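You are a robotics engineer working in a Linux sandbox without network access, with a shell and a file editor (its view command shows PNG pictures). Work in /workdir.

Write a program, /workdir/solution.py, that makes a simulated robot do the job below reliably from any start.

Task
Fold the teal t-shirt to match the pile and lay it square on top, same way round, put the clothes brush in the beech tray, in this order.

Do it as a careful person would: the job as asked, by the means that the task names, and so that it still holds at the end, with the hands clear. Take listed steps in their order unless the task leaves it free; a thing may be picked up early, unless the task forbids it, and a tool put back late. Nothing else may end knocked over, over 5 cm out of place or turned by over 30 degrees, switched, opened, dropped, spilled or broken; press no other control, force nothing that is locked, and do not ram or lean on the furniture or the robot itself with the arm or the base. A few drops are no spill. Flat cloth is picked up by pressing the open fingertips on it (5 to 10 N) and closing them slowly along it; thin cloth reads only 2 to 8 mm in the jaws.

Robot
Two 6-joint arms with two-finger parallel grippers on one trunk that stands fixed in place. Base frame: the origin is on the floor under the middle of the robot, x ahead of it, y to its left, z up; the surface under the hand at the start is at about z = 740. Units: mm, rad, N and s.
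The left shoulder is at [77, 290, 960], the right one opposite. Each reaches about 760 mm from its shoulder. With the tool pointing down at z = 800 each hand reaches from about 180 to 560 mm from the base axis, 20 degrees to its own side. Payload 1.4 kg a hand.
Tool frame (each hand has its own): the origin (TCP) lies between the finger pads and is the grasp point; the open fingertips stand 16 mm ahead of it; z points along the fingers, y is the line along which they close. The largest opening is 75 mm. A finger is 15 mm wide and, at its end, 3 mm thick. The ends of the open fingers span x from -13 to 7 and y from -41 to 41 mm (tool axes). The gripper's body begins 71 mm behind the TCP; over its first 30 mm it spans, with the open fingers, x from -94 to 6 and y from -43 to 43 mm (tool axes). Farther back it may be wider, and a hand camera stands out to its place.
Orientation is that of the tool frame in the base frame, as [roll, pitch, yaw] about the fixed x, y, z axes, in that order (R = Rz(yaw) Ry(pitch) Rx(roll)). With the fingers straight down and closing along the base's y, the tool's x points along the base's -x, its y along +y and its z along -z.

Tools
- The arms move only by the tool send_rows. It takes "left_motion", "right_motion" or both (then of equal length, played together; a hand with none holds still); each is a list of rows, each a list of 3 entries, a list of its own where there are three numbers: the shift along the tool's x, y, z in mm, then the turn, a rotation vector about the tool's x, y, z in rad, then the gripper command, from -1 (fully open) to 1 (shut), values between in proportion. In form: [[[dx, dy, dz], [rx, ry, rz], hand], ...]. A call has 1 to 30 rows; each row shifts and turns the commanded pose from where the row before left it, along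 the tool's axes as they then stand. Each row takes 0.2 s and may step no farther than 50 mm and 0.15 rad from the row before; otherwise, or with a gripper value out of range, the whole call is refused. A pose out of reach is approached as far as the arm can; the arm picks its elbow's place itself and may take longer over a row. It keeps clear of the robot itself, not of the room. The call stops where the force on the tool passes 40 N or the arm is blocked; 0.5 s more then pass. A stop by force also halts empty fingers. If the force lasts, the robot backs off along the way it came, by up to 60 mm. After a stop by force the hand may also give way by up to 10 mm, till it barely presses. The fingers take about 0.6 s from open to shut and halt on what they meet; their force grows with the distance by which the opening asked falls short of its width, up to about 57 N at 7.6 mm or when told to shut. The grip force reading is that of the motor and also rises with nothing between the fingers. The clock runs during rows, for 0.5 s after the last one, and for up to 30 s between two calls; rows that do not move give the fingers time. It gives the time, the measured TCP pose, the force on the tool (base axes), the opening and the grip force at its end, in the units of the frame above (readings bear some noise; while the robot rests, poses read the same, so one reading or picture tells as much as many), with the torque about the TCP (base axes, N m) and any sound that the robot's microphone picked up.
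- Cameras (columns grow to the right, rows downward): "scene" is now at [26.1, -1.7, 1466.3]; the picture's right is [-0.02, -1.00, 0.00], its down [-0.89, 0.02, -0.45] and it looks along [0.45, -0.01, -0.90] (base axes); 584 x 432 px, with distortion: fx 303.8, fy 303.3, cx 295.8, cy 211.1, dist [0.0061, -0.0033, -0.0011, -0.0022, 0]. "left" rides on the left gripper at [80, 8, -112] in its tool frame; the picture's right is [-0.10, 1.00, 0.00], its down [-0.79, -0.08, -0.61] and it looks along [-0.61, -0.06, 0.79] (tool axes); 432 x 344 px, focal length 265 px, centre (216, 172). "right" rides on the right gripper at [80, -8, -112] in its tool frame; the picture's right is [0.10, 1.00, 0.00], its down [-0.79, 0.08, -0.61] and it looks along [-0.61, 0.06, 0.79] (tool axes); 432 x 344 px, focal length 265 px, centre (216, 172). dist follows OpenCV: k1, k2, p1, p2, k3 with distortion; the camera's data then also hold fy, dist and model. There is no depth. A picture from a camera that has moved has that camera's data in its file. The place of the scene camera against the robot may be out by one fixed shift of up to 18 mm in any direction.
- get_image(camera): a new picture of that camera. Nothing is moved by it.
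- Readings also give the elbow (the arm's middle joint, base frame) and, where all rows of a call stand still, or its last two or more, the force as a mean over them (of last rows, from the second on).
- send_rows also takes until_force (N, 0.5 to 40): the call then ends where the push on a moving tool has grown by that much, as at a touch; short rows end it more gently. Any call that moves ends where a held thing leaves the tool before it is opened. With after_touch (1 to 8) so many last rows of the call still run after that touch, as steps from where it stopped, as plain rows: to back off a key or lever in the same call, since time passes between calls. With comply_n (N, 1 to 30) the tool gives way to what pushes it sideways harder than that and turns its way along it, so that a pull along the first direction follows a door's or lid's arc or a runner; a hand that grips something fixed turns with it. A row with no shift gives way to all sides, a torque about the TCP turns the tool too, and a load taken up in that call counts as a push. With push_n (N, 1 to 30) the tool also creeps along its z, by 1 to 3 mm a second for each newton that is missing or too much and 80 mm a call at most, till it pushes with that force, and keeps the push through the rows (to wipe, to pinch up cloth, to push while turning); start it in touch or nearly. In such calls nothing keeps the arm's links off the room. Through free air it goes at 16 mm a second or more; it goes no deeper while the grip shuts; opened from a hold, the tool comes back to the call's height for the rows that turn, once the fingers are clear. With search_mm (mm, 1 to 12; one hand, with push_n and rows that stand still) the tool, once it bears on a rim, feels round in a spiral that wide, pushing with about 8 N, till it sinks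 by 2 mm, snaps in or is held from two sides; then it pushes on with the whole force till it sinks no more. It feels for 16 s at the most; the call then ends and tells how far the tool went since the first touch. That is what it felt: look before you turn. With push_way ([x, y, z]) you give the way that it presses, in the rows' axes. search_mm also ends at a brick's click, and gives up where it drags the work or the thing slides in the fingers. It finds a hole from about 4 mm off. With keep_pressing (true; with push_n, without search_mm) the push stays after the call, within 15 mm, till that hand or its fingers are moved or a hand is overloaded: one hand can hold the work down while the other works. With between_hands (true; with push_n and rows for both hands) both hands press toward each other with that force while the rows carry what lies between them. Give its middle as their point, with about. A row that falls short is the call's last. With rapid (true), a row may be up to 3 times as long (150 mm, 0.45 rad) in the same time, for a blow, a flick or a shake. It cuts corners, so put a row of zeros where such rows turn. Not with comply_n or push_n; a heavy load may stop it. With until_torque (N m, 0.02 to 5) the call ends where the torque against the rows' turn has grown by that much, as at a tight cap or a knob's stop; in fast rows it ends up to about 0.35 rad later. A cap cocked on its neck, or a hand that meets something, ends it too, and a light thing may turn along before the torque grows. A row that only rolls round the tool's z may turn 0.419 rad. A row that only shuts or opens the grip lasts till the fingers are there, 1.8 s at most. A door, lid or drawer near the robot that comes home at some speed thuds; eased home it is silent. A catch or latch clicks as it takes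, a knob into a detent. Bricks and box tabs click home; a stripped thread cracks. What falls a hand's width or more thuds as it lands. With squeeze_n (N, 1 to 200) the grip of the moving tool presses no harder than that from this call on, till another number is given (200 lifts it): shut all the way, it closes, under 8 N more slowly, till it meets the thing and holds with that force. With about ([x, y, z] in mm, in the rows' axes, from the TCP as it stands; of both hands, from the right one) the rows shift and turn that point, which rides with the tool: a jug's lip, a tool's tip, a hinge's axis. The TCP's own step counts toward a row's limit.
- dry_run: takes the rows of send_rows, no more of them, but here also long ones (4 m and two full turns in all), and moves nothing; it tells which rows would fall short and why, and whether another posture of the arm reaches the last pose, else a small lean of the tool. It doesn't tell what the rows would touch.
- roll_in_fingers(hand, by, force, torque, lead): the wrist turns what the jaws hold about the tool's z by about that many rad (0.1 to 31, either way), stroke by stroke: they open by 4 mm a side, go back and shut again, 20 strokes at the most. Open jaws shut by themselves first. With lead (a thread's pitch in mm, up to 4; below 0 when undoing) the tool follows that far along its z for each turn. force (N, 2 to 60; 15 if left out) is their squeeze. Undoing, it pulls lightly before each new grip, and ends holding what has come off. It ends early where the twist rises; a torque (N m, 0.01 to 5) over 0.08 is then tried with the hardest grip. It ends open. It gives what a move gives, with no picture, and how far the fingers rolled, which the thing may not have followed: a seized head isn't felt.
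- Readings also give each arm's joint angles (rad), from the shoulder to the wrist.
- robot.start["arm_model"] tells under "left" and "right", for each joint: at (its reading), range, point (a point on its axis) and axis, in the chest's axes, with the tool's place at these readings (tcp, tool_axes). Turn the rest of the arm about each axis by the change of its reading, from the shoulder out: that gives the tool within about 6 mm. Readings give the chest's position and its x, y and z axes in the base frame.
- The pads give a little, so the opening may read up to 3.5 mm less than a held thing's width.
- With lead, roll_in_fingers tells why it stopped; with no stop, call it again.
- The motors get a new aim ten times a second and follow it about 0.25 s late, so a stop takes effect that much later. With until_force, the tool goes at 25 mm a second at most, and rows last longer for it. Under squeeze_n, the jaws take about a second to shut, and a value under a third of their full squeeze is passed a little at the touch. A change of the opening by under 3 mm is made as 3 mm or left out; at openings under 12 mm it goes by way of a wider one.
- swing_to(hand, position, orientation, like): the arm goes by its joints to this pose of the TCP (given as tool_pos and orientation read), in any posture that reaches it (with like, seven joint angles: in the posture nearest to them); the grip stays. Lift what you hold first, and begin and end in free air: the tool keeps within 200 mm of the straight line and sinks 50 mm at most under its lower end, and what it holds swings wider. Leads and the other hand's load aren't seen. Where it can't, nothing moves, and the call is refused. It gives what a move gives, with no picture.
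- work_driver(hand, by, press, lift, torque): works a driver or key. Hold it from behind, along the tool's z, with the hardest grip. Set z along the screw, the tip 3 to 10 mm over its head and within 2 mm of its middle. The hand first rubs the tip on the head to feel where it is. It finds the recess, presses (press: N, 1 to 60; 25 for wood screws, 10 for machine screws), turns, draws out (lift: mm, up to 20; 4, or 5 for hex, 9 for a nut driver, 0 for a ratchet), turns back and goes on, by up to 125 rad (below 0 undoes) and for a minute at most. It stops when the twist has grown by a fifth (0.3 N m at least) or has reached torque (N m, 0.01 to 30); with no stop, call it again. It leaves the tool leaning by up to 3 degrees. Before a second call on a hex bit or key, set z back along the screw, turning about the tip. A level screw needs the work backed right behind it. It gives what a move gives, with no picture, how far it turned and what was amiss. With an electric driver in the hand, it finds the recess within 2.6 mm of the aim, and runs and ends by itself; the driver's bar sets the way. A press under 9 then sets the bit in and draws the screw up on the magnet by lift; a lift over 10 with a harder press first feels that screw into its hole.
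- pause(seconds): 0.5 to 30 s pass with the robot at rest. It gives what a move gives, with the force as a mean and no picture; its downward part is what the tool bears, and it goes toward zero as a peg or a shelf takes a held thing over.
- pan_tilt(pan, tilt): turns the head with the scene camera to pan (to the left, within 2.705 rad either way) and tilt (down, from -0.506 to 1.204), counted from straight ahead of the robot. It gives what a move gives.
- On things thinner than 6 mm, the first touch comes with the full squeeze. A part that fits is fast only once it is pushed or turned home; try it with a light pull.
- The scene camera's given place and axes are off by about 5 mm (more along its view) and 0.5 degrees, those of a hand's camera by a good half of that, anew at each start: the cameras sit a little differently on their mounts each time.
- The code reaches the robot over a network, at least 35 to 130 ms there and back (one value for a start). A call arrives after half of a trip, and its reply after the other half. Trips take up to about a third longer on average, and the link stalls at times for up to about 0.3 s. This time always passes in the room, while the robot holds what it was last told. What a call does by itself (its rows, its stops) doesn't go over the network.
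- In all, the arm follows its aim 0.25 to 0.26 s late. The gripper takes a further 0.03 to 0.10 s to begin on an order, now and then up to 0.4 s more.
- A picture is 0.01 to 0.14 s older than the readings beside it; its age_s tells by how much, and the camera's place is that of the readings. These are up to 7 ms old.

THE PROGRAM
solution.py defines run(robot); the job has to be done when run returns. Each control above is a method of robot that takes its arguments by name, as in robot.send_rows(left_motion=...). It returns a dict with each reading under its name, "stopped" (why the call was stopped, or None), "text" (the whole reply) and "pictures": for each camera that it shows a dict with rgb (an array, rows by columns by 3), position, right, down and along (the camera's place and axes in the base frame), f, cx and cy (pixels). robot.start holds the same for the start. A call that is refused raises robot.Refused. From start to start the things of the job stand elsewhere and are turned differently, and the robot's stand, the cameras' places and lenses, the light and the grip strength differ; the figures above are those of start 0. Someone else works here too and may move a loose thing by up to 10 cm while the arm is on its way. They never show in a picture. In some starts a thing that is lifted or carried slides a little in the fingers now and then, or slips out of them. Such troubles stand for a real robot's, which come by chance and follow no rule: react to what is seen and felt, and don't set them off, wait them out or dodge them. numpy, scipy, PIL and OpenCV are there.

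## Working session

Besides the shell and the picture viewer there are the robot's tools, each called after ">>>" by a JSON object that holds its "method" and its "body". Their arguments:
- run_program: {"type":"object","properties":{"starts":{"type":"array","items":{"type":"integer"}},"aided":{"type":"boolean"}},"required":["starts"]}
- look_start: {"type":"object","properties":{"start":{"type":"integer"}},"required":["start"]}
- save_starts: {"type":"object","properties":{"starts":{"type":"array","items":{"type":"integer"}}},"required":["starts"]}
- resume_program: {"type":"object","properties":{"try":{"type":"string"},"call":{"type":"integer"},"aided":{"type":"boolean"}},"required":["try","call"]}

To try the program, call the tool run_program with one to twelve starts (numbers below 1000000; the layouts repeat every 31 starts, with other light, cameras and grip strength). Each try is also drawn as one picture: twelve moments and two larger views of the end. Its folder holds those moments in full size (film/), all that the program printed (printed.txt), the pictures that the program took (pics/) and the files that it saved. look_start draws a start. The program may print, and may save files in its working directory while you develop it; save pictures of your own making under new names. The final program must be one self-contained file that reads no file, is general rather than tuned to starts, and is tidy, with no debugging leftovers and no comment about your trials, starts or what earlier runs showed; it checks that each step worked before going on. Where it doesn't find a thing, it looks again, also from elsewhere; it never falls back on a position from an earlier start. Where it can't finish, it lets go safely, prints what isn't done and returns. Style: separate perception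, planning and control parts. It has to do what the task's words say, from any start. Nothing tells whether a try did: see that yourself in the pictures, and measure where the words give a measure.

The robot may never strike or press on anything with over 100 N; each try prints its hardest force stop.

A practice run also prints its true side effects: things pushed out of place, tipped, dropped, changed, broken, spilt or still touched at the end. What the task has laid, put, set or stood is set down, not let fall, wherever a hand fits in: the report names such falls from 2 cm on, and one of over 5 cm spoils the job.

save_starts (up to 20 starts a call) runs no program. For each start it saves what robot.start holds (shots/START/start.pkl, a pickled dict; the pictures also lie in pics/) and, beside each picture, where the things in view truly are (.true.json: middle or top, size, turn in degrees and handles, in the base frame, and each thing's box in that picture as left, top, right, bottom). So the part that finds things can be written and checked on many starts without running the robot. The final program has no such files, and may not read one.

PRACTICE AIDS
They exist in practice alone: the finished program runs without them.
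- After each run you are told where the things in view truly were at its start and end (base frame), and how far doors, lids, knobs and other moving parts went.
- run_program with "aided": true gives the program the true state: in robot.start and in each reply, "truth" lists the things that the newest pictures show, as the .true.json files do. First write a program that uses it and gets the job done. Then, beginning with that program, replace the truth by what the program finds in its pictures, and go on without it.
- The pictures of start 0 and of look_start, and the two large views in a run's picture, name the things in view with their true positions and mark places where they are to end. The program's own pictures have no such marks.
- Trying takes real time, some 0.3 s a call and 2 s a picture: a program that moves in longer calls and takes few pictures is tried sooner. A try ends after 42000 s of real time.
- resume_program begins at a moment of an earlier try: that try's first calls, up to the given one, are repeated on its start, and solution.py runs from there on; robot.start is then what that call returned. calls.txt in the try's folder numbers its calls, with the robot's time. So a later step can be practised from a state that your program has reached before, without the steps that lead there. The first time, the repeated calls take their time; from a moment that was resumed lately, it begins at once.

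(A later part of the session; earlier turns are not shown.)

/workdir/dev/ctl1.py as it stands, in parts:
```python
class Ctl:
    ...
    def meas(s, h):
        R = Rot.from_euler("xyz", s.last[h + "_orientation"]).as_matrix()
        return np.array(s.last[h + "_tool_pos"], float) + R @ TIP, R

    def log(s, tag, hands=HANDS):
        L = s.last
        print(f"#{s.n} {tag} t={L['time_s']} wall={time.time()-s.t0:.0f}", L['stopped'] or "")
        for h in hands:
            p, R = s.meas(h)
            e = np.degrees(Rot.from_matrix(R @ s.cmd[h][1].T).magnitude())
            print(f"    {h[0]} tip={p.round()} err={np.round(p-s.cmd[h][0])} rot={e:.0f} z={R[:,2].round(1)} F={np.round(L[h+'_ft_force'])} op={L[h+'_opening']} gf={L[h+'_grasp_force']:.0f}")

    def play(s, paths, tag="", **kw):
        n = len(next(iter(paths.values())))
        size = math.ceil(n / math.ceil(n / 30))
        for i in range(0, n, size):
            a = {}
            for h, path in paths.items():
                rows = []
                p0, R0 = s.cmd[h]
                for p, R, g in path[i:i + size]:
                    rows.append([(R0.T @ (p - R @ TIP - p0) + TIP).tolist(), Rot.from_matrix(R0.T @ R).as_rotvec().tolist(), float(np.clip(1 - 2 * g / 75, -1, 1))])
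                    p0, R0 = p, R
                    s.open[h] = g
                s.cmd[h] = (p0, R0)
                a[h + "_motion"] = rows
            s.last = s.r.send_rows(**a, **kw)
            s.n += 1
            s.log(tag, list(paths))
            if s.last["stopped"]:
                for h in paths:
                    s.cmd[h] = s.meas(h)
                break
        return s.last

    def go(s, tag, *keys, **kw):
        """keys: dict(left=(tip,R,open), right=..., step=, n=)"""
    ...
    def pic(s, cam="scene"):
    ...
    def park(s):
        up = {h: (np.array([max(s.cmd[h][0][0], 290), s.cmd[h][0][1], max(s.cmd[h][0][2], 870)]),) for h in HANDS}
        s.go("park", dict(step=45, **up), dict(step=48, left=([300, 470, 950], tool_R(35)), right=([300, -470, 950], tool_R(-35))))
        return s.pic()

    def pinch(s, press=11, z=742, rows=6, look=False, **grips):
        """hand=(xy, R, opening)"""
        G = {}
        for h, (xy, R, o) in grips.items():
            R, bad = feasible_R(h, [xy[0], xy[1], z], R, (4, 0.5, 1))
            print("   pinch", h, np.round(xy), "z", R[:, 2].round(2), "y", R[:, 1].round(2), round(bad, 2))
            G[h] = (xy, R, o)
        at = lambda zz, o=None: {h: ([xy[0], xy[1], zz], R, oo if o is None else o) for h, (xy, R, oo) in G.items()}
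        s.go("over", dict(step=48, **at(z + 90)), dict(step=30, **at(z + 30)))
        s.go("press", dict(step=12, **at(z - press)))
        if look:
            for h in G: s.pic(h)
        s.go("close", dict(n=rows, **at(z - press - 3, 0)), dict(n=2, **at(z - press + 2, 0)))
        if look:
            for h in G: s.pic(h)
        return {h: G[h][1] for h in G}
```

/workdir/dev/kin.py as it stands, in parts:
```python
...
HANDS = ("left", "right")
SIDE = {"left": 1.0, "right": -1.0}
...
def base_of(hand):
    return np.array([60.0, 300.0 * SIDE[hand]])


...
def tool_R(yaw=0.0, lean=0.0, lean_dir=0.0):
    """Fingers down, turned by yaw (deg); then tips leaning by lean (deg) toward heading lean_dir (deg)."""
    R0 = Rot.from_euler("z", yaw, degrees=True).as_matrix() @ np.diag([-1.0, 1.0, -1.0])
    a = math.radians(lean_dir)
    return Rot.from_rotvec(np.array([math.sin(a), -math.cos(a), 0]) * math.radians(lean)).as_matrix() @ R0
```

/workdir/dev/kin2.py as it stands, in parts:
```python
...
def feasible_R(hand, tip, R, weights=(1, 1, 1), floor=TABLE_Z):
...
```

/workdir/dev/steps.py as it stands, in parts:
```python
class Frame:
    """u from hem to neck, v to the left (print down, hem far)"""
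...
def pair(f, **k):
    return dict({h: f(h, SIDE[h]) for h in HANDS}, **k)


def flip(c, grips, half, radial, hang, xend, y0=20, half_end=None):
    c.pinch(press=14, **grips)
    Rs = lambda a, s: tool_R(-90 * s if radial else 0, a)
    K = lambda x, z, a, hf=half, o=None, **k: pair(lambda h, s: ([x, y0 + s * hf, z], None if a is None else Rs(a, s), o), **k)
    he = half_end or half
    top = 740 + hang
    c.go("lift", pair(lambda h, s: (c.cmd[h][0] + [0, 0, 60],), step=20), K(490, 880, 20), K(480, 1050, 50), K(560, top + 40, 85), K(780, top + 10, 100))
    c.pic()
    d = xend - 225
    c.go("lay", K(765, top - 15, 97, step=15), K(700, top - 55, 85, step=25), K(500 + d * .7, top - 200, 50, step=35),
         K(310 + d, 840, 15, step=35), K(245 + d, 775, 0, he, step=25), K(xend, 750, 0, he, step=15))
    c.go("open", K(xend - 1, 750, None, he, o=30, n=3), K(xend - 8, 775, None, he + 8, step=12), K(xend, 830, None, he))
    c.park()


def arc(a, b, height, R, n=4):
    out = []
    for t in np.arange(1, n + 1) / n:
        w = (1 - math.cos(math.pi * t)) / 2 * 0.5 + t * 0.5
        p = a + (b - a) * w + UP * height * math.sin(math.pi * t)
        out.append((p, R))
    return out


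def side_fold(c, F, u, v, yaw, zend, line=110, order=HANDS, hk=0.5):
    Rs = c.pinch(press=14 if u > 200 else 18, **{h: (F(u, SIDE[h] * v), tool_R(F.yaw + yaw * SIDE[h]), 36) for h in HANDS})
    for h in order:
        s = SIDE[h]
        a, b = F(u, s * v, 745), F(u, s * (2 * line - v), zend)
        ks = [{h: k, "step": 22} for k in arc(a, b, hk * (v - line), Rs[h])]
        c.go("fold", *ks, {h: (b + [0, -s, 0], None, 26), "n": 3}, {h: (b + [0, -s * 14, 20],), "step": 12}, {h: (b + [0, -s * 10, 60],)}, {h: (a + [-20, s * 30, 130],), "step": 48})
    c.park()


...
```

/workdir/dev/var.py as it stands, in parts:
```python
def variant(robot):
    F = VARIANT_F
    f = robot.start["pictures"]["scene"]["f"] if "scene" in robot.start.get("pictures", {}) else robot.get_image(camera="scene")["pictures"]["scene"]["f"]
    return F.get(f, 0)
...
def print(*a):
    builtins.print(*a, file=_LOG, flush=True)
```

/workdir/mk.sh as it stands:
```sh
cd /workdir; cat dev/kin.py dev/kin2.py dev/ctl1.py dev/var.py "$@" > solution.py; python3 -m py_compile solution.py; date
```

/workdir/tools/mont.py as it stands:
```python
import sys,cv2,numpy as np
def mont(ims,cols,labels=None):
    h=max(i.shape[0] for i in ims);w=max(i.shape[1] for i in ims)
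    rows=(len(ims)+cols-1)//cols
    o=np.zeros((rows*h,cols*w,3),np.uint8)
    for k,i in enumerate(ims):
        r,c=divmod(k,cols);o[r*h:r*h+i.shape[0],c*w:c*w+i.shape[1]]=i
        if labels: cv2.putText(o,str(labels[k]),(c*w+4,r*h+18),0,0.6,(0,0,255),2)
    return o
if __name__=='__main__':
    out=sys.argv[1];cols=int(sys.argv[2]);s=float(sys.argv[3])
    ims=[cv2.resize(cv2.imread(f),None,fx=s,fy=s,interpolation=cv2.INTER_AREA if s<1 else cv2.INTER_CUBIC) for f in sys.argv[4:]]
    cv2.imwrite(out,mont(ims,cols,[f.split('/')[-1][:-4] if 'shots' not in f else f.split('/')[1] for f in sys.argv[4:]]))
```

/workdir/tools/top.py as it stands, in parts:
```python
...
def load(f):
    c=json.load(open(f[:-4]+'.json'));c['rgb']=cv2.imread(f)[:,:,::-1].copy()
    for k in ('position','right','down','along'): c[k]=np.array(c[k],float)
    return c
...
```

View /workdir/v/a.png

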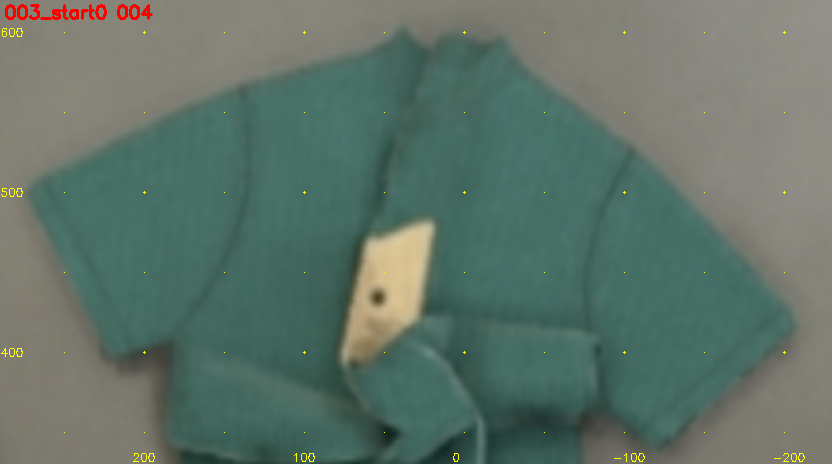

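```bash
cd /workdir && python3 - <<'E'
s=open('dev/ctl1.py').read()
s=s.replace('''            if s.last["stopped"]:
                for h in paths:
                    s.cmd[h] = s.meas(h)
                break
''','''            extra = [l for l in s.last["text"].split("\\n") if not l.startswith(("time_s", "left_", "right_", "left joints", "right joints", "chest", "head"))]
            if extra:
                print("   TEXT", extra)
            if s.last["stopped"] or any(np.linalg.norm(s.meas(h)[0] - s.cmd[h][0]) > 38 for h in paths):
                print("   RESYNC")
                for h in paths:
                    s.cmd[h] = s.meas(h)
                break
''')
i=s.index("    def pinch(")
s=s[:i]+'''    def pinch(s, press=11, z=742, rows=6, look=False, order=None, **grips):
        """hand=(xy, R, opening, inward)"""
        G = {}
        for h, (xy, R, o, inward) in grips.items():
            R, bad = feasible_R(h, [xy[0], xy[1], z], R, (4, 0.5, 1))
            print("   pinch", h, np.round(xy), "z", R[:, 2].round(2), "y", R[:, 1].round(2), round(bad, 2))
            reach = np.linalg.norm(np.array(xy) - base_of(h))
            G[h] = [np.array(xy, float), R, o, press * max(1, (reach / 420) ** 1.5), np.array(inward, float)]
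        todo = list(G)
        at = lambda zz, k=0, o=None, hs=None: {h: ([*G[h][0], zz - k * G[h][3]], G[h][1], G[h][2] if o is None else o) for h in hs or todo}
        first = [dict(step=48, **at(z + 60, hs=[order]))] if order else []
        s.go("over", *first, dict(step=48, **at(z + 60)), dict(step=30, **at(z + 30)))
        for attempt in range(3):
            s.go("close", dict(step=12, **at(z + 3, 1)), dict(n=rows, **at(z - 3, 1, 0)), dict(n=2, **at(z + 2, 1, 0)))
            if look:
                for h in todo: s.pic(h)
            todo = [h for h in todo if s.last[h + "_opening"] < 0.8]
            if not todo or attempt == 2:
                break
            s.go("retry", dict(step=25, **at(z + 25)))
            for h in todo:
                G[h][0] = G[h][0] + 7 * G[h][4]
                G[h][3] *= 1.3
            s.go("retry", dict(step=25, **at(z + 24)))
        return {h: G[h][1] for h in G}
'''
s=s.replace('''        s.go("park", dict(step=45, **up), dict(step=48, left=([300, 470, 950], tool_R(35)), right=([300, -470, 950], tool_R(-35))))''','''        s.go("park", dict(step=45, **up), dict(step=48, left=([320, 400, 930], tool_R(20)), right=([320, -400, 930], tool_R(-20))))''')
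open('dev/ctl1.py','w').write(s)
s=open('dev/steps.py').read()
i=s.index("def flip(");j=s.index("def arc(");k=s.index("def side_fold(")
s=s[:i]+'''def flip(c, d, radial, xend, y0=20, inset=15, dh=0):
    tips = {"left": (np.array([494, 266.]), np.array([.433, -.901])), "right": (np.array([410, -207.]), np.array([.724, .69]))}
    grips = {}
    for h, (t, e) in tips.items():
        n = SIDE[h] * np.array([e[1], -e[0]])
        yaw = math.degrees(math.atan2(e[1], e[0]))
        grips[h] = (t + d * e + inset * n, tool_R(yaw if radial else 15 * SIDE[h]), 40 if radial else 36, n)
    c.pinch(press=13, **grips)
    half = 278 - .925 * d - .38 * inset + (9 if radial else -2) + dh
    hang = 385 + .379 * d - inset + (0 if radial else 12)
    Rs = lambda a, s: tool_R(-90 * s if radial else 0, a)
    K = lambda x, z, a, hf=half, o=None, **k: pair(lambda h, s: ([x, y0 + s * hf, z], None if a is None else Rs(a, s), o), **k)
    top = 740 + hang
    c.go("lift", pair(lambda h, s: (c.cmd[h][0] + [0, 0, 60],), step=20), K(500, 880, 25), K(520, 1050, 55, step=40), K(600, top + 45, 85, step=35), K(740, top + 40, 100), K(775, top + 35, 100, step=15))
    c.pic()
    d = xend - 225
    c.go("lay", K(750, top + 5, 97, step=15), K(690, top - 45, 85, step=25), K(500 + d * .7, top - 190, 50, step=35),
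         K(310 + d, 840, 15, step=35), K(245 + d, 775, 0, step=25), K(xend, 750, 0, step=15))
    c.go("open", K(xend - 3, 750, None, o=30, n=3), K(xend - 12, 775, None, half + 8, step=12), K(xend - 10, 830, None))
    c.park()


'''+s[j:k]+'''def side_fold(c, F, u, v, yaw, zend, du=0, line=110, order=HANDS, hk=0.55, over=0):
    Rs = c.pinch(press=13, **{h: (F(u, SIDE[h] * v), tool_R(F.yaw + yaw * SIDE[h]), 40, -SIDE[h] * F.ev) for h in HANDS})
    for h in order:
        s = SIDE[h]
        a, b = F(u, s * v, 745), F(u + du, s * (2 * line - v), zend)
        ks = [{h: k, "step": 25} for k in arc(a, b, hk * (v - line), Rs[h])]
        c.go("fold", *ks, {h: (b + [0, -3 * s, 0], None, 26), "n": 3}, {h: (b + [0, -s * 18, 20],), "step": 12}, {h: (b + [0, -s * 14, 60],)}, {h: (a + [0, s * 30, 130],), "step": 48})
    c.park()


def side_fold2(c, F, far, u=340, v=234, line=108, hk=0.55, uh=70):
    s = SIDE[far]
    near = "left" if far == "right" else "right"
    P = {far: (uh, 166, 752), near: (u, v, 758)}
    Rs = c.pinch(press=13, order=far, **{far: (F(uh, s * 166), tool_R(F.yaw - 10 * s, 38, F.yaw - 10 * s), 40, -s * F.ev),
                                         near: (F(u, s * v), tool_R(F.yaw + 20 * s, 0), 40, -s * F.ev)})
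    A = {h: F(P[h][0], s * P[h][1], 745) for h in HANDS}
    B = {h: F(P[h][0], s * (2 * line - P[h][1]), P[h][2]) for h in HANDS}
    Rs[near] = tool_R(F.yaw + 25 * s)
    arcs = {h: arc(A[h], B[h], hk * (P[h][1] - line) + 5, Rs[h]) for h in HANDS}
    c.go("fold", *[pair(lambda h, _: arcs[h][i], step=25) for i in range(4)], pair(lambda h, _: (B[h] + [0, -3 * s, 0], None, 26), n=3),
         pair(lambda h, _: (B[h] + [0, -18 * s, 20],), step=12), pair(lambda h, _: (B[h] + [0, -14 * s, 60],)))
    c.park()


def half_collar(c, F, u=442, v=85, yaw=80):
    Rs = lambda a, s: Rot.from_euler("x", -22 * s, degrees=True).as_matrix() @ tool_R(F.yaw - yaw * s, a)
    c.pinch(press=14, look=True, **{h: (F(u, SIDE[h] * v), Rs(0, SIDE[h]), 50, -F.eu) for h in HANDS})
    K = lambda uu, z, a, o=None, **k: pair(lambda h, s: (F(uu, s * v, z), None if a is None else Rs(a, s), o), **k)
    e = 462 - u
    c.go("half", K(u - 15, 790, 0, step=15), K(u - 90, 850, 0), K(235, 880, 10))
    c.pic()
    c.go("half", K(130, 845, 20), K(e + 15, 790, 30, step=20), K(e, 765, 30, step=12))
    c.go("open", K(e - 3, 765, None, 30, n=3), K(e - 20, 790, None, step=12), K(e - 10, 850, None))
    c.park()
'''
open('dev/steps.py','w').write(s)
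E
cat > dev/e4.py <<'E'


def run(robot):
    v = variant(robot)
    print("variant", v)
    c = Ctl(robot)
    d, radial, xend = [(65, 0, 300), (65, 0, 300), (65, 1, 300), (35, 1, 310), (110, 1, 265), (90, 1, 275), (110, 0, 265), (130, 1, 255), (35, 0, 315), (65, 1, 300)][v]
    flip(c, d, radial, xend)
    F = Frame(c.shirt)
    nu = (np.array(c.shirt["neck"][:2]) - F.o) @ F.eu
    print("neck u", nu)
    if nu < 420:
        K = lambda u, z, o=None, vv=0, yaw=0, **k: dict(left=(F(u, vv, z), None if yaw is None else tool_R(F.yaw + yaw), o), **k)
        if v in (0, 3, 6):
            c.go("wipe", K(nu, 830, 70, step=48), K(nu + 20, 770), K(nu + 20, 738, step=10), K(nu + 90, 738, step=15), K(450, 745, step=15), K(455, 770, step=15), K(440, 830))
        elif v in (8, 9):
            c.go("wipe", K(nu, 830, 70, step=48), K(nu - 25, 770), K(nu - 25, 743, step=10), K(nu + 70, 746, step=15), K(450, 760, step=15), K(455, 770, step=15), K(440, 830))
        else:
            vv = 0 if v in (1, 4, 7) else 70
            c.pinch(press=7, look=True, left=(F(nu + 16, vv), tool_R(F.yaw - 90), 36, F.eu))
            K = lambda u, z, o=None, **k: dict(left=(F(u, vv, z), None, o), **k)
            c.go("unflap", K(nu + 35, 775, step=15), K(nu / 2 + 235, 790, step=20), K(435, 770, step=20), K(452, 750, step=12), K(455, 750, 24, n=3), K(468, 775, step=12), K(440, 830))
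    c.park()
    if v % 2 == 0:
        side_fold2(c, Frame(c.shirt), "right")
        side_fold2(c, F, "left")
    else:
        side_fold(c, Frame(c.shirt), *([(340, 234, -25, 758, 25), (310, 218, -25, 758, 20)][v // 2 % 2]))
        c.pic()
    half_collar(c, F)
E
sh mk.sh dev/steps.py dev/e4.py; python3 tools/fake.py 0 31 62 93 124 155 186 217 248 279| grep -E '!!|variant|Error|File|RESY';  python3 tools/fake.py 0 | grep pinch
```

```text
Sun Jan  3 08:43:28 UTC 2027
variant 0
variant 1
variant 2
variant 3
variant 4
variant 5
variant 6
variant 7
variant 8
variant 9
   pinch left [509. 201.] z [ 0.  0. -1.] y [-0.26  0.97  0.  ] 0.0
   pinch right [ 447. -151.] z [ 0.  0. -1.] y [0.26 0.97 0.  ] 0.0
   pinch right [ 605. -146.] z [ 0.61  0.11 -0.79] y [-0.17  0.98  0.  ] 0.0
   pinch left [ 335. -214.] z [ 0.41 -0.16 -0.9 ] y [ 0.35  0.94 -0.01] 0.0
   pinch left [605. 186.] z [ 0.61 -0.11 -0.79] y [ 0.17  0.98 -0.  ] 0.0
   pinch right [335. 254.] z [ 0.52  0.27 -0.81] y [-0.49  0.87 -0.03] 0.0
   pinch left [233. 105.] z [ 0.   -0.37 -0.93] y [ 0.98  0.16 -0.07] 0.0
   pinch right [233. -65.] z [ 0.    0.37 -0.93] y [-0.98  0.16  0.07] 0.0
```

>>> {"method": "run_program", "body": {"starts": [0,31,62,93,124,155,186,217,248,279], "aided": true}}

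```text
start 0: the program ran to its end; ended at 85 s after 39 calls; force stops 1, the hardest at 44 N; side effects: none; picture: runs/007_start0/film.png
truly, at the start (base frame, mm): teal t-shirt middle [384.0, 37.0, 747.0], its own corners (two of the hem, then the upper outer ends) [[220.0, 198.0, 742.0], [202.0, -86.0, 742.0], [418.0, -202.0, 743.0], [496.0, 262.0, 743.0]], the middle of its top edge [573.0, 9.0, 746.0], 67% lying open; clothes brush middle [303.0, 333.0, 756.0], turned 114.0 degrees; tee tray top [519.0, -367.0, 745.0], turned -95.0 degrees; folded teal t-shirt middle [306.0, -395.0, 771.0], turned -91.0 degrees; folded teal t-shirt middle [303.0, -392.0, 750.0], turned -93.0 degrees
truly, at the end (base frame, mm): teal t-shirt middle [565.0, 24.0, 752.0], its own corners (two of the hem, then the upper outer ends) [[467.0, 237.0, 744.0], [592.0, -51.0, 742.0], [459.0, -150.0, 756.0], [466.0, 178.0, 758.0]], the middle of its top edge [658.0, -12.0, 779.0], 38% lying open; clothes brush middle [303.0, 333.0, 756.0], turned 114.0 degrees; tee tray top [519.0, -367.0, 745.0], turned -95.0 degrees; folded teal t-shirt middle [306.0, -395.0, 771.0], turned -91.0 degrees; folded teal t-shirt middle [303.0, -392.0, 750.0], turned -93.0 degrees; wheel knob middle [420.0, 530.0, 749.0], turned -90.0 degrees; beech tray middle [519.0, -367.0, 752.0], turned -95.0 degrees; yellow slider middle [422.0, 602.0, 757.0], turned -102.0 degrees; red slider middle [422.0, 685.0, 757.0], turned -82.0 degrees; blue slider middle [422.0, 768.0, 757.0], turned -85.0 degrees; treat wheel middle [520.0, 730.0, 749.0], turned -90.0 degrees

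start 31: the program ran to its end; ended at 73 s after 31 calls; force stops 0; side effects: none; picture: runs/007_start31/film.png
truly, at the start (base frame, mm): teal t-shirt middle [384.0, 37.0, 747.0], its own corners (two of the hem, then the upper outer ends) [[220.0, 198.0, 742.0], [202.0, -86.0, 742.0], [418.0, -202.0, 743.0], [496.0, 262.0, 743.0]], the middle of its top edge [573.0, 9.0, 746.0], 67% lying open; clothes brush middle [303.0, 333.0, 756.0], turned 114.0 degrees; tee tray top [519.0, -367.0, 745.0], turned -95.0 degrees; folded teal t-shirt middle [306.0, -395.0, 771.0], turned -91.0 degrees; folded teal t-shirt middle [303.0, -392.0, 750.0], turned -93.0 degrees; beech tray middle [519.0, -367.0, 752.0], turned -95.0 degrees
truly, at the end (base frame, mm): teal t-shirt middle [397.0, 11.0, 749.0], its own corners (two of the hem, then the upper outer ends) [[596.0, 172.0, 742.0], [637.0, -100.0, 751.0], [293.0, 41.0, 757.0], [265.0, -8.0, 745.0]], the middle of its top edge [192.0, 14.0, 753.0], 54% lying open; clothes brush middle [303.0, 333.0, 756.0], turned 114.0 degrees; tee tray top [519.0, -367.0, 745.0], turned -95.0 degrees; folded teal t-shirt middle [306.0, -395.0, 771.0], turned -91.0 degrees; folded teal t-shirt middle [303.0, -392.0, 750.0], turned -93.0 degrees; wheel knob middle [420.0, 530.0, 749.0], turned -90.0 degrees; beech tray middle [519.0, -367.0, 752.0], turned -95.0 degrees; yellow slider middle [422.0, 602.0, 757.0], turned -102.0 degrees; red slider middle [422.0, 685.0, 757.0], turned -82.0 degrees; blue slider middle [422.0, 768.0, 757.0], turned -85.0 degrees; treat wheel middle [520.0, 730.0, 749.0], turned -90.0 degrees

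start 62: the program ran to its end; ended at 92 s after 39 calls; force stops 0; side effects: none; picture: runs/007_start62/film.png
truly, at the start (base frame, mm): teal t-shirt middle [384.0, 37.0, 747.0], its own corners (two of the hem, then the upper outer ends) [[220.0, 198.0, 742.0], [202.0, -86.0, 742.0], [418.0, -202.0, 743.0], [496.0, 262.0, 743.0]], the middle of its top edge [573.0, 9.0, 746.0], 67% lying open; clothes brush middle [303.0, 333.0, 756.0], turned 114.0 degrees; tee tray top [519.0, -367.0, 745.0], turned -95.0 degrees; folded teal t-shirt middle [306.0, -395.0, 771.0], turned -91.0 degrees; folded teal t-shirt middle [303.0, -392.0, 750.0], turned -93.0 degrees; beech tray middle [519.0, -367.0, 752.0], turned -95.0 degrees; wheel knob middle [420.0, 530.0, 749.0], turned -90.0 degrees
truly, at the end (base frame, mm): teal t-shirt middle [578.0, 25.0, 751.0], its own corners (two of the hem, then the upper outer ends) [[652.0, 193.0, 742.0], [637.0, -166.0, 742.0], [523.0, -90.0, 764.0], [518.0, 124.0, 763.0]], the middle of its top edge [629.0, 42.0, 750.0], 39% lying open; clothes brush middle [303.0, 333.0, 756.0], turned 114.0 degrees; tee tray top [519.0, -367.0, 745.0], turned -95.0 degrees; folded teal t-shirt middle [306.0, -395.0, 771.0], turned -91.0 degrees; folded teal t-shirt middle [303.0, -392.0, 750.0], turned -93.0 degrees; wheel knob middle [420.0, 530.0, 749.0], turned -90.0 degrees; beech tray middle [519.0, -367.0, 752.0], turned -95.0 degrees; yellow slider middle [422.0, 602.0, 757.0], turned -102.0 degrees; red slider middle [422.0, 685.0, 757.0], turned -82.0 degrees; blue slider middle [422.0, 768.0, 757.0], turned -85.0 degrees; treat wheel middle [520.0, 730.0, 749.0], turned -90.0 degrees

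start 93: the program ran to its end; ended at 65 s after 29 calls; force stops 1, the hardest at 40 N; side effects: none; picture: runs/007_start93/film.png
truly, at the start (base frame, mm): teal t-shirt middle [384.0, 37.0, 747.0], its own corners (two of the hem, then the upper outer ends) [[220.0, 198.0, 742.0], [202.0, -86.0, 742.0], [418.0, -202.0, 743.0], [496.0, 262.0, 743.0]], the middle of its top edge [573.0, 9.0, 746.0], 67% lying open; clothes brush middle [303.0, 333.0, 756.0], turned 114.0 degrees; tee tray top [519.0, -367.0, 745.0], turned -95.0 degrees; folded teal t-shirt middle [306.0, -395.0, 771.0], turned -91.0 degrees; folded teal t-shirt middle [303.0, -392.0, 750.0], turned -93.0 degrees; beech tray middle [519.0, -367.0, 752.0], turned -95.0 degrees
truly, at the end (base frame, mm): teal t-shirt middle [328.0, -1.0, 748.0], its own corners (two of the hem, then the upper outer ends) [[544.0, 175.0, 749.0], [583.0, -113.0, 744.0], [244.0, -254.0, 755.0], [201.0, -1.0, 761.0]], the middle of its top edge [271.0, 15.0, 752.0], 64% lying open; clothes brush middle [303.0, 333.0, 756.0], turned 114.0 degrees; tee tray top [519.0, -367.0, 745.0], turned -95.0 degrees; folded teal t-shirt middle [306.0, -395.0, 771.0], turned -91.0 degrees; folded teal t-shirt middle [303.0, -392.0, 750.0], turned -93.0 degrees; wheel knob middle [420.0, 530.0, 749.0], turned -90.0 degrees; beech tray middle [519.0, -367.0, 752.0], turned -95.0 degrees; yellow slider middle [422.0, 602.0, 757.0], turned -102.0 degrees; red slider middle [422.0, 685.0, 757.0], turned -82.0 degrees; blue slider middle [422.0, 768.0, 757.0], turned -85.0 degrees; treat wheel middle [520.0, 730.0, 749.0], turned -90.0 degrees

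start 124: the program ran to its end; ended at 61 s after 34 calls; force stops 0; side effects: none; picture: runs/007_start124/film.png
truly, at the start (base frame, mm): teal t-shirt middle [384.0, 37.0, 747.0], its own corners (two of the hem, then the upper outer ends) [[220.0, 198.0, 742.0], [202.0, -86.0, 742.0], [418.0, -202.0, 743.0], [496.0, 262.0, 743.0]], the middle of its top edge [573.0, 9.0, 746.0], 67% lying open; clothes brush middle [303.0, 333.0, 756.0], turned 114.0 degrees; tee tray top [519.0, -367.0, 745.0], turned -95.0 degrees; folded teal t-shirt middle [306.0, -395.0, 771.0], turned -91.0 degrees; folded teal t-shirt middle [303.0, -392.0, 750.0], turned -93.0 degrees; beech tray middle [519.0, -367.0, 752.0], turned -95.0 degrees; wheel knob middle [420.0, 530.0, 749.0], turned -90.0 degrees
truly, at the end (base frame, mm): teal t-shirt middle [414.0, 29.0, 745.0], its own corners (two of the hem, then the upper outer ends) [[662.0, 199.0, 742.0], [643.0, -145.0, 752.0], [326.0, -168.0, 741.0], [288.0, 287.0, 752.0]], the middle of its top edge [226.0, 18.0, 756.0], 89% lying open; tee tray top [519.0, -367.0, 745.0], turned -95.0 degrees; beech tray middle [519.0, -367.0, 752.0], turned -95.0 degrees; folded teal t-shirt middle [303.0, -392.0, 750.0], turned -93.0 degrees; folded teal t-shirt middle [306.0, -395.0, 771.0], turned -91.0 degrees

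start 155: the program ran to its end; ended at 84 s after 31 calls; force stops 0; side effects: none; picture: runs/007_start155/film.png
truly, at the start (base frame, mm): teal t-shirt middle [384.0, 37.0, 747.0], its own corners (two of the hem, then the upper outer ends) [[220.0, 198.0, 742.0], [202.0, -86.0, 742.0], [418.0, -202.0, 743.0], [496.0, 262.0, 743.0]], the middle of its top edge [573.0, 9.0, 746.0], 67% lying open; clothes brush middle [303.0, 333.0, 756.0], turned 114.0 degrees; tee tray top [519.0, -367.0, 745.0], turned -95.0 degrees; folded teal t-shirt middle [306.0, -395.0, 771.0], turned -91.0 degrees; folded teal t-shirt middle [303.0, -392.0, 750.0], turned -93.0 degrees; beech tray middle [519.0, -367.0, 752.0], turned -95.0 degrees
truly, at the end (base frame, mm): teal t-shirt middle [584.0, 20.0, 754.0], its own corners (two of the hem, then the upper outer ends) [[605.0, 199.0, 743.0], [632.0, -142.0, 752.0], [606.0, -39.0, 745.0], [658.0, -8.0, 752.0]], the middle of its top edge [624.0, 7.0, 770.0], 32% lying open; clothes brush middle [303.0, 333.0, 756.0], turned 114.0 degrees; tee tray top [519.0, -367.0, 745.0], turned -95.0 degrees; folded teal t-shirt middle [306.0, -395.0, 771.0], turned -91.0 degrees; folded teal t-shirt middle [303.0, -392.0, 750.0], turned -93.0 degrees; wheel knob middle [420.0, 530.0, 749.0], turned -90.0 degrees; beech tray middle [519.0, -367.0, 752.0], turned -95.0 degrees; yellow slider middle [422.0, 602.0, 757.0], turned -102.0 degrees; red slider middle [422.0, 685.0, 757.0], turned -82.0 degrees; blue slider middle [422.0, 768.0, 757.0], turned -85.0 degrees; treat wheel middle [520.0, 730.0, 749.0], turned -90.0 degrees

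start 186: the program ran to its end; ended at 75 s after 38 calls; force stops 1, the hardest at 40 N; side effects: none; picture: runs/007_start186/film.png
truly, at the start (base frame, mm): teal t-shirt middle [384.0, 37.0, 747.0], its own corners (two of the hem, then the upper outer ends) [[220.0, 198.0, 742.0], [202.0, -86.0, 742.0], [418.0, -202.0, 743.0], [496.0, 262.0, 743.0]], the middle of its top edge [573.0, 9.0, 746.0], 67% lying open; clothes brush middle [303.0, 333.0, 756.0], turned 114.0 degrees; tee tray top [519.0, -367.0, 745.0], turned -95.0 degrees; folded teal t-shirt middle [306.0, -395.0, 771.0], turned -91.0 degrees; folded teal t-shirt middle [303.0, -392.0, 750.0], turned -93.0 degrees; beech tray middle [519.0, -367.0, 752.0], turned -95.0 degrees; wheel knob middle [420.0, 530.0, 749.0], turned -90.0 degrees
truly, at the end (base frame, mm): teal t-shirt middle [318.0, 35.0, 745.0], its own corners (two of the hem, then the upper outer ends) [[538.0, 246.0, 742.0], [582.0, -108.0, 750.0], [247.0, -170.0, 741.0], [238.0, 192.0, 757.0]], the middle of its top edge [233.0, 21.0, 750.0], 83% lying open; clothes brush middle [349.0, 415.0, 756.0], turned 116.0 degrees; tee tray top [519.0, -367.0, 745.0], turned -95.0 degrees; folded teal t-shirt middle [306.0, -395.0, 771.0], turned -91.0 degrees; folded teal t-shirt middle [303.0, -392.0, 750.0], turned -93.0 degrees; wheel knob middle [420.0, 530.0, 749.0], turned -90.0 degrees; beech tray middle [519.0, -367.0, 752.0], turned -95.0 degrees; yellow slider middle [422.0, 602.0, 757.0], turned -102.0 degrees; red slider middle [422.0, 685.0, 757.0], turned -82.0 degrees; blue slider middle [422.0, 768.0, 757.0], turned -85.0 degrees; treat wheel middle [520.0, 730.0, 749.0], turned -90.0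 degrees

start 217: the program ran to its end; ended at 70 s after 27 calls; force stops 0; side effects: none; picture: runs/007_start217/film.png
truly, at the start (base frame, mm): teal t-shirt middle [384.0, 37.0, 747.0], its own corners (two of the hem, then the upper outer ends) [[220.0, 198.0, 742.0], [202.0, -86.0, 742.0], [418.0, -202.0, 743.0], [496.0, 262.0, 743.0]], the middle of its top edge [573.0, 9.0, 746.0], 67% lying open; clothes brush middle [303.0, 333.0, 756.0], turned 114.0 degrees; tee tray top [519.0, -367.0, 745.0], turned -95.0 degrees; folded teal t-shirt middle [306.0, -395.0, 771.0], turned -91.0 degrees; folded teal t-shirt middle [303.0, -392.0, 750.0], turned -93.0 degrees; beech tray middle [519.0, -367.0, 752.0], turned -95.0 degrees
truly, at the end (base frame, mm): teal t-shirt middle [562.0, 34.0, 754.0], its own corners (two of the hem, then the upper outer ends) [[663.0, 154.0, 756.0], [645.0, -89.0, 760.0], [548.0, -37.0, 768.0], [518.0, 109.0, 756.0]], the middle of its top edge [684.0, 10.0, 742.0], 32% lying open; clothes brush middle [303.0, 333.0, 756.0], turned 114.0 degrees; tee tray top [519.0, -367.0, 745.0], turned -95.0 degrees; folded teal t-shirt middle [306.0, -395.0, 771.0], turned -91.0 degrees; folded teal t-shirt middle [303.0, -392.0, 750.0], turned -93.0 degrees; wheel knob middle [420.0, 530.0, 749.0], turned -90.0 degrees; beech tray middle [519.0, -367.0, 752.0], turned -95.0 degrees; yellow slider middle [422.0, 602.0, 757.0], turned -102.0 degrees; red slider middle [422.0, 685.0, 757.0], turned -82.0 degrees; blue slider middle [422.0, 768.0, 757.0], turned -85.0 degrees

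start 248: the program ran to its end; ended at 90 s after 43 calls; force stops 1, the hardest at 44 N; side effects: none; picture: runs/007_start248/film.png
truly, at the start (base frame, mm): teal t-shirt middle [384.0, 37.0, 747.0], its own corners (two of the hem, then the upper outer ends) [[220.0, 198.0, 742.0], [202.0, -86.0, 742.0], [418.0, -202.0, 743.0], [496.0, 262.0, 743.0]], the middle of its top edge [573.0, 9.0, 746.0], 67% lying open; clothes brush middle [303.0, 333.0, 756.0], turned 114.0 degrees; tee tray top [519.0, -367.0, 745.0], turned -95.0 degrees; folded teal t-shirt middle [306.0, -395.0, 771.0], turned -91.0 degrees; folded teal t-shirt middle [303.0, -392.0, 750.0], turned -93.0 degrees; beech tray middle [519.0, -367.0, 752.0], turned -95.0 degrees; wheel knob middle [420.0, 530.0, 749.0], turned -90.0 degrees
truly, at the end (base frame, mm): teal t-shirt middle [552.0, -25.0, 750.0], its own corners (two of the hem, then the upper outer ends) [[536.0, 205.0, 742.0], [601.0, -16.0, 742.0], [461.0, -244.0, 752.0], [454.0, 154.0, 748.0]], the middle of its top edge [588.0, -52.0, 757.0], 39% lying open; clothes brush middle [303.0, 333.0, 756.0], turned 114.0 degrees; tee tray top [519.0, -367.0, 745.0], turned -95.0 degrees; folded teal t-shirt middle [306.0, -395.0, 771.0], turned -91.0 degrees; folded teal t-shirt middle [303.0, -392.0, 750.0], turned -93.0 degrees; wheel knob middle [420.0, 530.0, 749.0], turned -90.0 degrees; beech tray middle [519.0, -367.0, 752.0], turned -95.0 degrees; yellow slider middle [422.0, 602.0, 757.0], turned -102.0 degrees; red slider middle [422.0, 685.0, 757.0], turned -82.0 degrees; blue slider middle [422.0, 768.0, 757.0], turned -85.0 degrees; treat wheel middle [520.0, 730.0, 749.0], turned -90.0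 degrees

start 279: the program ran to its end; ended at 77 s after 33 calls; force stops 1, the hardest at 40 N; side effects: none; picture: runs/007_start279/film.png
truly, at the start (base frame, mm): teal t-shirt middle [384.0, 37.0, 747.0], its own corners (two of the hem, then the upper outer ends) [[220.0, 198.0, 742.0], [202.0, -86.0, 742.0], [418.0, -202.0, 743.0], [496.0, 262.0, 743.0]], the middle of its top edge [573.0, 9.0, 746.0], 67% lying open; clothes brush middle [303.0, 333.0, 756.0], turned 114.0 degrees; tee tray top [519.0, -367.0, 745.0], turned -95.0 degrees; folded teal t-shirt middle [306.0, -395.0, 771.0], turned -91.0 degrees; folded teal t-shirt middle [303.0, -392.0, 750.0], turned -93.0 degrees; beech tray middle [519.0, -367.0, 752.0], turned -95.0 degrees
truly, at the end (base frame, mm): teal t-shirt middle [566.0, -16.0, 755.0], its own corners (two of the hem, then the upper outer ends) [[560.0, 176.0, 746.0], [647.0, -75.0, 744.0], [570.0, -115.0, 756.0], [461.0, -42.0, 741.0]], the middle of its top edge [647.0, -2.0, 766.0], 30% lying open; clothes brush middle [303.0, 333.0, 756.0], turned 114.0 degrees; tee tray top [519.0, -367.0, 745.0], turned -95.0 degrees; folded teal t-shirt middle [306.0, -395.0, 771.0], turned -91.0 degrees; folded teal t-shirt middle [303.0, -392.0, 750.0], turned -93.0 degrees; wheel knob middle [420.0, 530.0, 749.0], turned -90.0 degrees; beech tray middle [519.0, -367.0, 752.0], turned -95.0 degrees; yellow slider middle [422.0, 602.0, 757.0], turned -102.0 degrees; red slider middle [422.0, 685.0, 757.0], turned -82.0 degrees; blue slider middle [422.0, 768.0, 757.0], turned -85.0 degrees; treat wheel middle [520.0, 730.0, 749.0], turned -90.0 degrees
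```

```bash
cd /workdir; cat > tools/sum.py <<'E'
import sys,glob,re
for d in sorted(glob.glob(f'/workdir/runs/{sys.argv[1]}_*'),key=lambda d:int(re.findall(r'\d+',d)[-1])):
    L=open(d+'/log.txt').read().split('\n');o=[]
    for i,l in enumerate(L):
        m=re.match(r'#(\d+) (\w+) t=([\d.]+) wall=(\d+) ?(.*)',l)
        if m:
            last=m
            if m[5]: o.append(f'\n     [#{m[1]} {m[2]}: {m[5][:110]}]')
            if m[2]=='close': o.append(f'#{m[1]}:'+'/'.join(re.findall(r'op=([\d.]+)',' '.join(x for x in L[i+1:i+3]))))
        if 'TEXT' in l and not last[5]: o.append(f'\n     [#{last[1]} {last[2]} {l[10:150]}]')
    print(d.split('/')[-1],L[0],'wall',last[4],' '.join(o))
E
python3 tools/sum.py 007
cat > tools/seq.py <<'E'
import sys,glob,re,argparse,cv2,numpy as np
sys.path.insert(0,'/workdir/tools')
from top import *
a=argparse.ArgumentParser();a.add_argument('run');a.add_argument('-k',type=int,nargs='*');a.add_argument('-i',type=int,nargs='+');a.add_argument('-s',type=float,default=.5);a.add_argument('-c',type=int,default=0)
a.add_argument('-b',type=float,nargs=4,default=[170,730,-300,340]);a.add_argument('-z',type=float,default=742);a.add_argument('-o',default='/workdir/v/a.png');a=a.parse_args()
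ims=[];lab=[]
for d in sorted(glob.glob(f'/workdir/runs/{a.run}_*'),key=lambda d:int(re.findall(r'\d+',d)[1])):
    k=int(re.findall(r'\d+',d)[1])
    if a.k and k not in a.k: continue
    F=sorted(glob.glob(d+'/pics/*scene.png'))
    for i in a.i:
        f=F[min(i,len(F)-1)];ims.append(top(load(f),*a.b,a.s,a.z));lab.append(f'{k}:{i}')
cv2.imwrite(a.o,mont(ims,a.c or len(a.i),lab))
E
python3 tools/seq.py 007 -i 2 3 4 -c 6 -s .47
```

```text
007_start0 variant 0 wall 695 #2:3.1/2.7 
     [#13 over left hand out of reach, approached as far as the arm can: row 20 (row 20: the arm would meet the other arm; short by 15.0 mm and 0.0 rad)']] 
     [#14 close: stopped in row 2 (left hand): the arm was blocked (arm near the other arm); the commanded pose is now the meas] #14:39.4/38.8 
     [#15 fold left hand out of reach, approached as far as the arm can: row 1 (row 1: the arm would meet the other arm; short by 16.0 mm and 0.122 rad)', ] 
     [#16 park left hand out of reach, approached as far as the arm can: row 1 (row 1: the arm would meet the other arm; short by 18.0 mm and 0.0 rad)', 'r] 
     [#18 over stops so far: 1']] #19:0.0/0.0 
     [#19 close stops so far: 1']] 
     [#20 retry stops so far: 1']] 
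     [#21 retry stops so far: 1']] #22:0.0/0.0 
     [#22 close stops so far: 1']] 
     [#23 retry stops so far: 1']] 
     [#24 retry stops so far: 1']] 
     [#25 close: stopped in row 8 (left hand): the force on the tool passed its limit at 44 N (the readings are from after the ] #25:20.4/20.1 
     [#26 fold right hand out of reach, approached as far as the arm can: row 4 (row 4: the arm would meet the other arm; short by 6.0 mm and 0.052 rad)', ] 
     [#27 park right hand out of reach, approached as far as the arm can: row 1 (row 1: the arm would meet the other arm; short by 12.0 mm and 0.017 rad)',] 
     [#29 over left hand out of reach, approached as far as the arm can: row 1 (row 1: the arm would meet the other arm; short by 15.0 mm and 0.052 rad)', ] #30:50.0/50.0 
     [#30 close stops so far: 2, the hardest at 44 N']] #31:3.1/3.7 
     [#31 close stops so far: 2, the hardest at 44 N']] 
     [#34 half stops so far: 2, the hardest at 44 N']] 
     [#36 half stops so far: 2, the hardest at 44 N']] 
     [#37 open stops so far: 2, the hardest at 44 N']] 
     [#38 park stops so far: 2, the hardest at 44 N']]
007_start31 variant 1 wall 718 #2:3.0/4.3 #10:3.0 #16:4.1/5.1 
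     [#22 over left hand out of reach, approached as far as the arm can: row 13 (row 13: the arm would meet the other arm; short by 10.0 mm and 0.052 rad)'] #23:50.0/49.7 
     [#23 close left hand out of reach, approached as far as the arm can: row 2 (row 2: the arm would meet the other arm; short by 7.0 mm and 0.0 rad)']]
007_start62 variant 2 wall 827 #2:2.6/2.6 #10:6.4 #16:3.2/2.9 
     [#17 fold left hand out of reach, approached as far as the arm can: row 4 (row 4: the arm would meet the other arm; short by 16.0 mm and 0.052 rad)']] 
     [#18 park left hand out of reach, approached as far as the arm can: row 1 (row 1: the arm would meet the other arm; short by 4.0 mm and 0.0 rad)']] 
     [#20 over left hand out of reach, approached as far as the arm can: row 1 (row 1: the arm would meet the other arm; short by 45.0 mm and 0.052 rad)']] 
     [#21 close: stopped in row 2 (left hand): the arm was blocked (arm near the other arm); the commanded pose is now the meas] #21:40.0/39.7 
     [#22 fold: stopped in row 1 (left hand): the arm was blocked (arm near the other arm); the commanded pose is now the meas] 
     [#23 park left hand out of reach, approached as far as the arm can: row 2 (row 2: the arm would meet the other arm; short by 22.0 mm and 0.017 rad)', ] 
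     [#25 over right hand out of reach, approached as far as the arm can: row 1 (row 1: the arm would meet the other arm; short by 21.0 mm and 0.07 rad)', ] #26:50.2/49.9 
     [#26 close stops so far: 2']] #27:2.9/0.0 
     [#27 close stops so far: 2']] 
     [#30 retry stops so far: 2']] 
     [#31 retry stops so far: 2']] #32:7.8 
     [#32 close stops so far: 2']] 
     [#34 half stops so far: 2']] 
     [#36 half stops so far: 2']] 
     [#37 open stops so far: 2']] 
     [#38 park stops so far: 2']]
007_start93 variant 3 wall 581 #2:2.5/2.7 #14:2.7/4.9 
     [#15 fold left hand out of reach, approached as far as the arm can: row 17 (row 17: the arm would meet the other arm; short by 8.0 mm and 0.0 rad)']] 
     [#16 fold right hand out of reach, approached as far as the arm can: row 1 (row 1: the arm would meet the other arm; short by 24.0 mm and 0.0 rad)']] 
     [#21 close: stopped in row 4 (left hand): the force on the tool passed its limit at 40 N (the readings are from after the ] #21:49.7/49.7 
     [#24 half stops so far: 1, the hardest at 40 N']] 
     [#26 half stops so far: 1, the hardest at 40 N']] 
     [#27 open stops so far: 1, the hardest at 40 N']] 
     [#28 park stops so far: 1, the hardest at 40 N']]
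007_start124 variant 4 wall 538 #2:2.8/2.0 #10:1.4 #16:2.5/2.2 
     [#17 fold left hand out of reach, approached as far as the arm can: row 3 (row 3: the arm would meet the other arm; short by 10.0 mm and 0.017 rad)']] 
     [#18 park left hand out of reach, approached as far as the arm can: row 1 (row 1: the arm would meet the other arm; short by 29.0 mm and 0.017 rad)']] 
     [#20 over left hand out of reach, approached as far as the arm can: row 1 (row 1: the arm would meet the other arm; short by 5.0 mm and 0.0 rad)']] 
     [#21 close: stopped in row 1 (left hand): the arm was blocked (arm near the other arm); the commanded pose is now the meas] #21:40.3/40.3 
     [#22 fold left hand out of reach, approached as far as the arm can: row 1 (row 1: the arm would meet the other arm; short by 17.0 mm and 0.017 rad)', ] 
     [#23 park left hand out of reach, approached as far as the arm can: row 1 (row 1: the arm would meet the other arm; short by 22.0 mm and 0.0 rad)', 's] 
     [#25 over right hand out of reach, approached as far as the arm can: row 1 (row 1: the arm would meet the other arm; short by 10.0 mm and 0.035 rad)',] #26:49.6/50.1 
     [#26 close right hand out of reach, approached as far as the arm can: row 1 (row 1: the arm would meet the other arm; short by 10.0 mm and 0.035 rad)',] 
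     [#29 half right hand out of reach, approached as far as the arm can: row 1 (row 1: the arm would meet the other arm; short by 14.0 mm and 0.052 rad)',] 
     [#31 half left hand out of reach, approached as far as the arm can: row 1 (row 1: the arm would meet the other arm; short by 27.0 mm and 0.07 rad)', '] 
     [#32 open left hand out of reach, approached as far as the arm can: row 1 (row 1: the arm would meet the other arm; short by 25.0 mm and 0.017 rad)', ] 
     [#33 park left hand out of reach, approached as far as the arm can: row 1 (row 1: the arm would meet the other arm; short by 19.0 mm and 0.0 rad)', 's]
007_start155 variant 5 wall 833 #2:2.7/2.7 #10:3.3 #16:3.0/3.0 #23:3.9/8.1
007_start186 variant 6 wall 474 #2:4.8/1.9 
     [#13 over left hand out of reach, approached as far as the arm can: row 20 (row 20: the arm would meet the other arm; short by 18.0 mm and 0.0 rad)']] 
     [#14 close: stopped in row 2 (left hand): the arm was blocked (arm near the other arm); the commanded pose is now the meas] #14:40.0/40.3 
     [#15 fold left hand out of reach, approached as far as the arm can: row 1 (row 1: the arm would meet the other arm; short by 16.0 mm and 0.105 rad)', ] 
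     [#16 park left hand out of reach, approached as far as the arm can: row 1 (row 1: the arm would meet the other arm; short by 20.0 mm and 0.0 rad)', 'r] 
     [#18 over stops so far: 1']] #19:0.0/0.0 
     [#19 close stops so far: 1']] 
     [#20 retry stops so far: 1']] 
     [#21 retry stops so far: 1']] #22:0.0/0.0 
     [#22 close stops so far: 1']] 
     [#23 retry stops so far: 1']] 
     [#24 retry stops so far: 1']] 
     [#25 close: stopped in row 7 (left hand): the force on the tool passed its limit at 40 N (the readings are from after the ] #25:26.6/26.6 
     [#26 fold right hand out of reach, approached as far as the arm can: row 5 (row 5: the arm would meet the other arm; short by 8.0 mm and 0.07 rad)', '] 
     [#27 park right hand out of reach, approached as far as the arm can: row 2 (row 2: the arm would meet the other arm; short by 13.0 mm and 0.017 rad)',] 
     [#29 over left hand out of reach, approached as far as the arm can: row 2 (row 2: the arm would meet the other arm; short by 28.0 mm and 0.105 rad)', ] #30:50.0/50.0 
     [#30 close left hand out of reach, approached as far as the arm can: row 9 (row 9: the arm would meet the other arm; short by 6.0 mm and 0.017 rad)', '] 
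     [#33 half left hand out of reach, approached as far as the arm can: row 1 (row 1: the arm would meet the other arm; short by 13.0 mm and 0.052 rad)', ] 
     [#35 half stops so far: 2, the hardest at 40 N']] 
     [#36 open stops so far: 2, the hardest at 40 N']] 
     [#37 park stops so far: 2, the hardest at 40 N']]
007_start217 variant 7 wall 786 #2:2.7/2.7 #12:2.2/3.2 #19:2.0/7.1
007_start248 variant 8 wall 752 #2:1.9/2.6 
     [#13 over left hand out of reach, approached as far as the arm can: row 19 (row 19: the arm would meet the other arm; short by 25.0 mm and 0.017 rad)'] #14:39.8/40.3 
     [#14 close left hand out of reach, approached as far as the arm can: row 1 (row 1: the arm would meet the other arm; short by 12.0 mm and 0.017 rad)']] 
     [#15 fold left hand out of reach, approached as far as the arm can: row 1 (row 1: the arm would meet the other arm; short by 21.0 mm and 0.14 rad)', '] 
     [#16 park: stopped in row 1 (left hand): the arm was blocked (arm near the other arm); the commanded pose is now the meas] 
     [#18 over stops so far: 1']] #19:0.0/0.0 
     [#19 close stops so far: 1']] 
     [#20 retry stops so far: 1']] 
     [#21 retry stops so far: 1']] #22:0.0/0.0 
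     [#22 close stops so far: 1']] 
     [#23 retry stops so far: 1']] 
     [#24 retry stops so far: 1']] 
     [#25 close: stopped in row 9 (left hand): the force on the tool passed its limit at 44 N (the readings are from after the ] #25:27.0/19.9 
     [#26 fold right hand out of reach, approached as far as the arm can: row 4 (row 4: the arm would meet the other arm; short by 7.0 mm and 0.052 rad)', ] 
     [#27 park right hand out of reach, approached as far as the arm can: row 1 (row 1: the arm would meet the other arm; short by 12.0 mm and 0.017 rad)',] 
     [#29 over left hand out of reach, approached as far as the arm can: row 1 (row 1: the arm would meet the other arm; short by 27.0 mm and 0.087 rad)', ] #30:50.0/50.0 
     [#30 close stops so far: 2, the hardest at 44 N']] #31:0.0/3.6 
     [#31 close stops so far: 2, the hardest at 44 N']] 
     [#34 retry stops so far: 2, the hardest at 44 N']] 
     [#35 retry stops so far: 2, the hardest at 44 N']] #36:49.0 
     [#36 close left hand out of reach, approached as far as the arm can: row 3 (row 3: the arm would meet the robot's body; short by 6.0 mm and 0.0 rad)", ] 
     [#38 half stops so far: 2, the hardest at 44 N']] 
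     [#40 half stops so far: 2, the hardest at 44 N']] 
     [#41 open stops so far: 2, the hardest at 44 N']] 
     [#42 park stops so far: 2, the hardest at 44 N']]
007_start279 variant 9 wall 809 #2:2.7/2.7 #14:4.0/2.9 
     [#15 fold left hand out of reach, approached as far as the arm can: row 15 (row 15: the arm would meet the other arm; short by 20.0 mm and 0.0 rad)']] 
     [#16 fold right hand out of reach, approached as far as the arm can: row 1 (row 1: the arm would meet the other arm; short by 20.0 mm and 0.0 rad)']] #21:0.0/4.4 
     [#26 close: stopped in row 9 (left hand): the force on the tool passed its limit at 40 N (the readings are from after the ] #26:7.8 
     [#28 half stops so far: 1, the hardest at 40 N']] 
     [#30 half stops so far: 1, the hardest at 40 N']] 
     [#31 open stops so far: 1, the hardest at 40 N']] 
     [#32 park stops so far: 1, the hardest at 40 N']]
```

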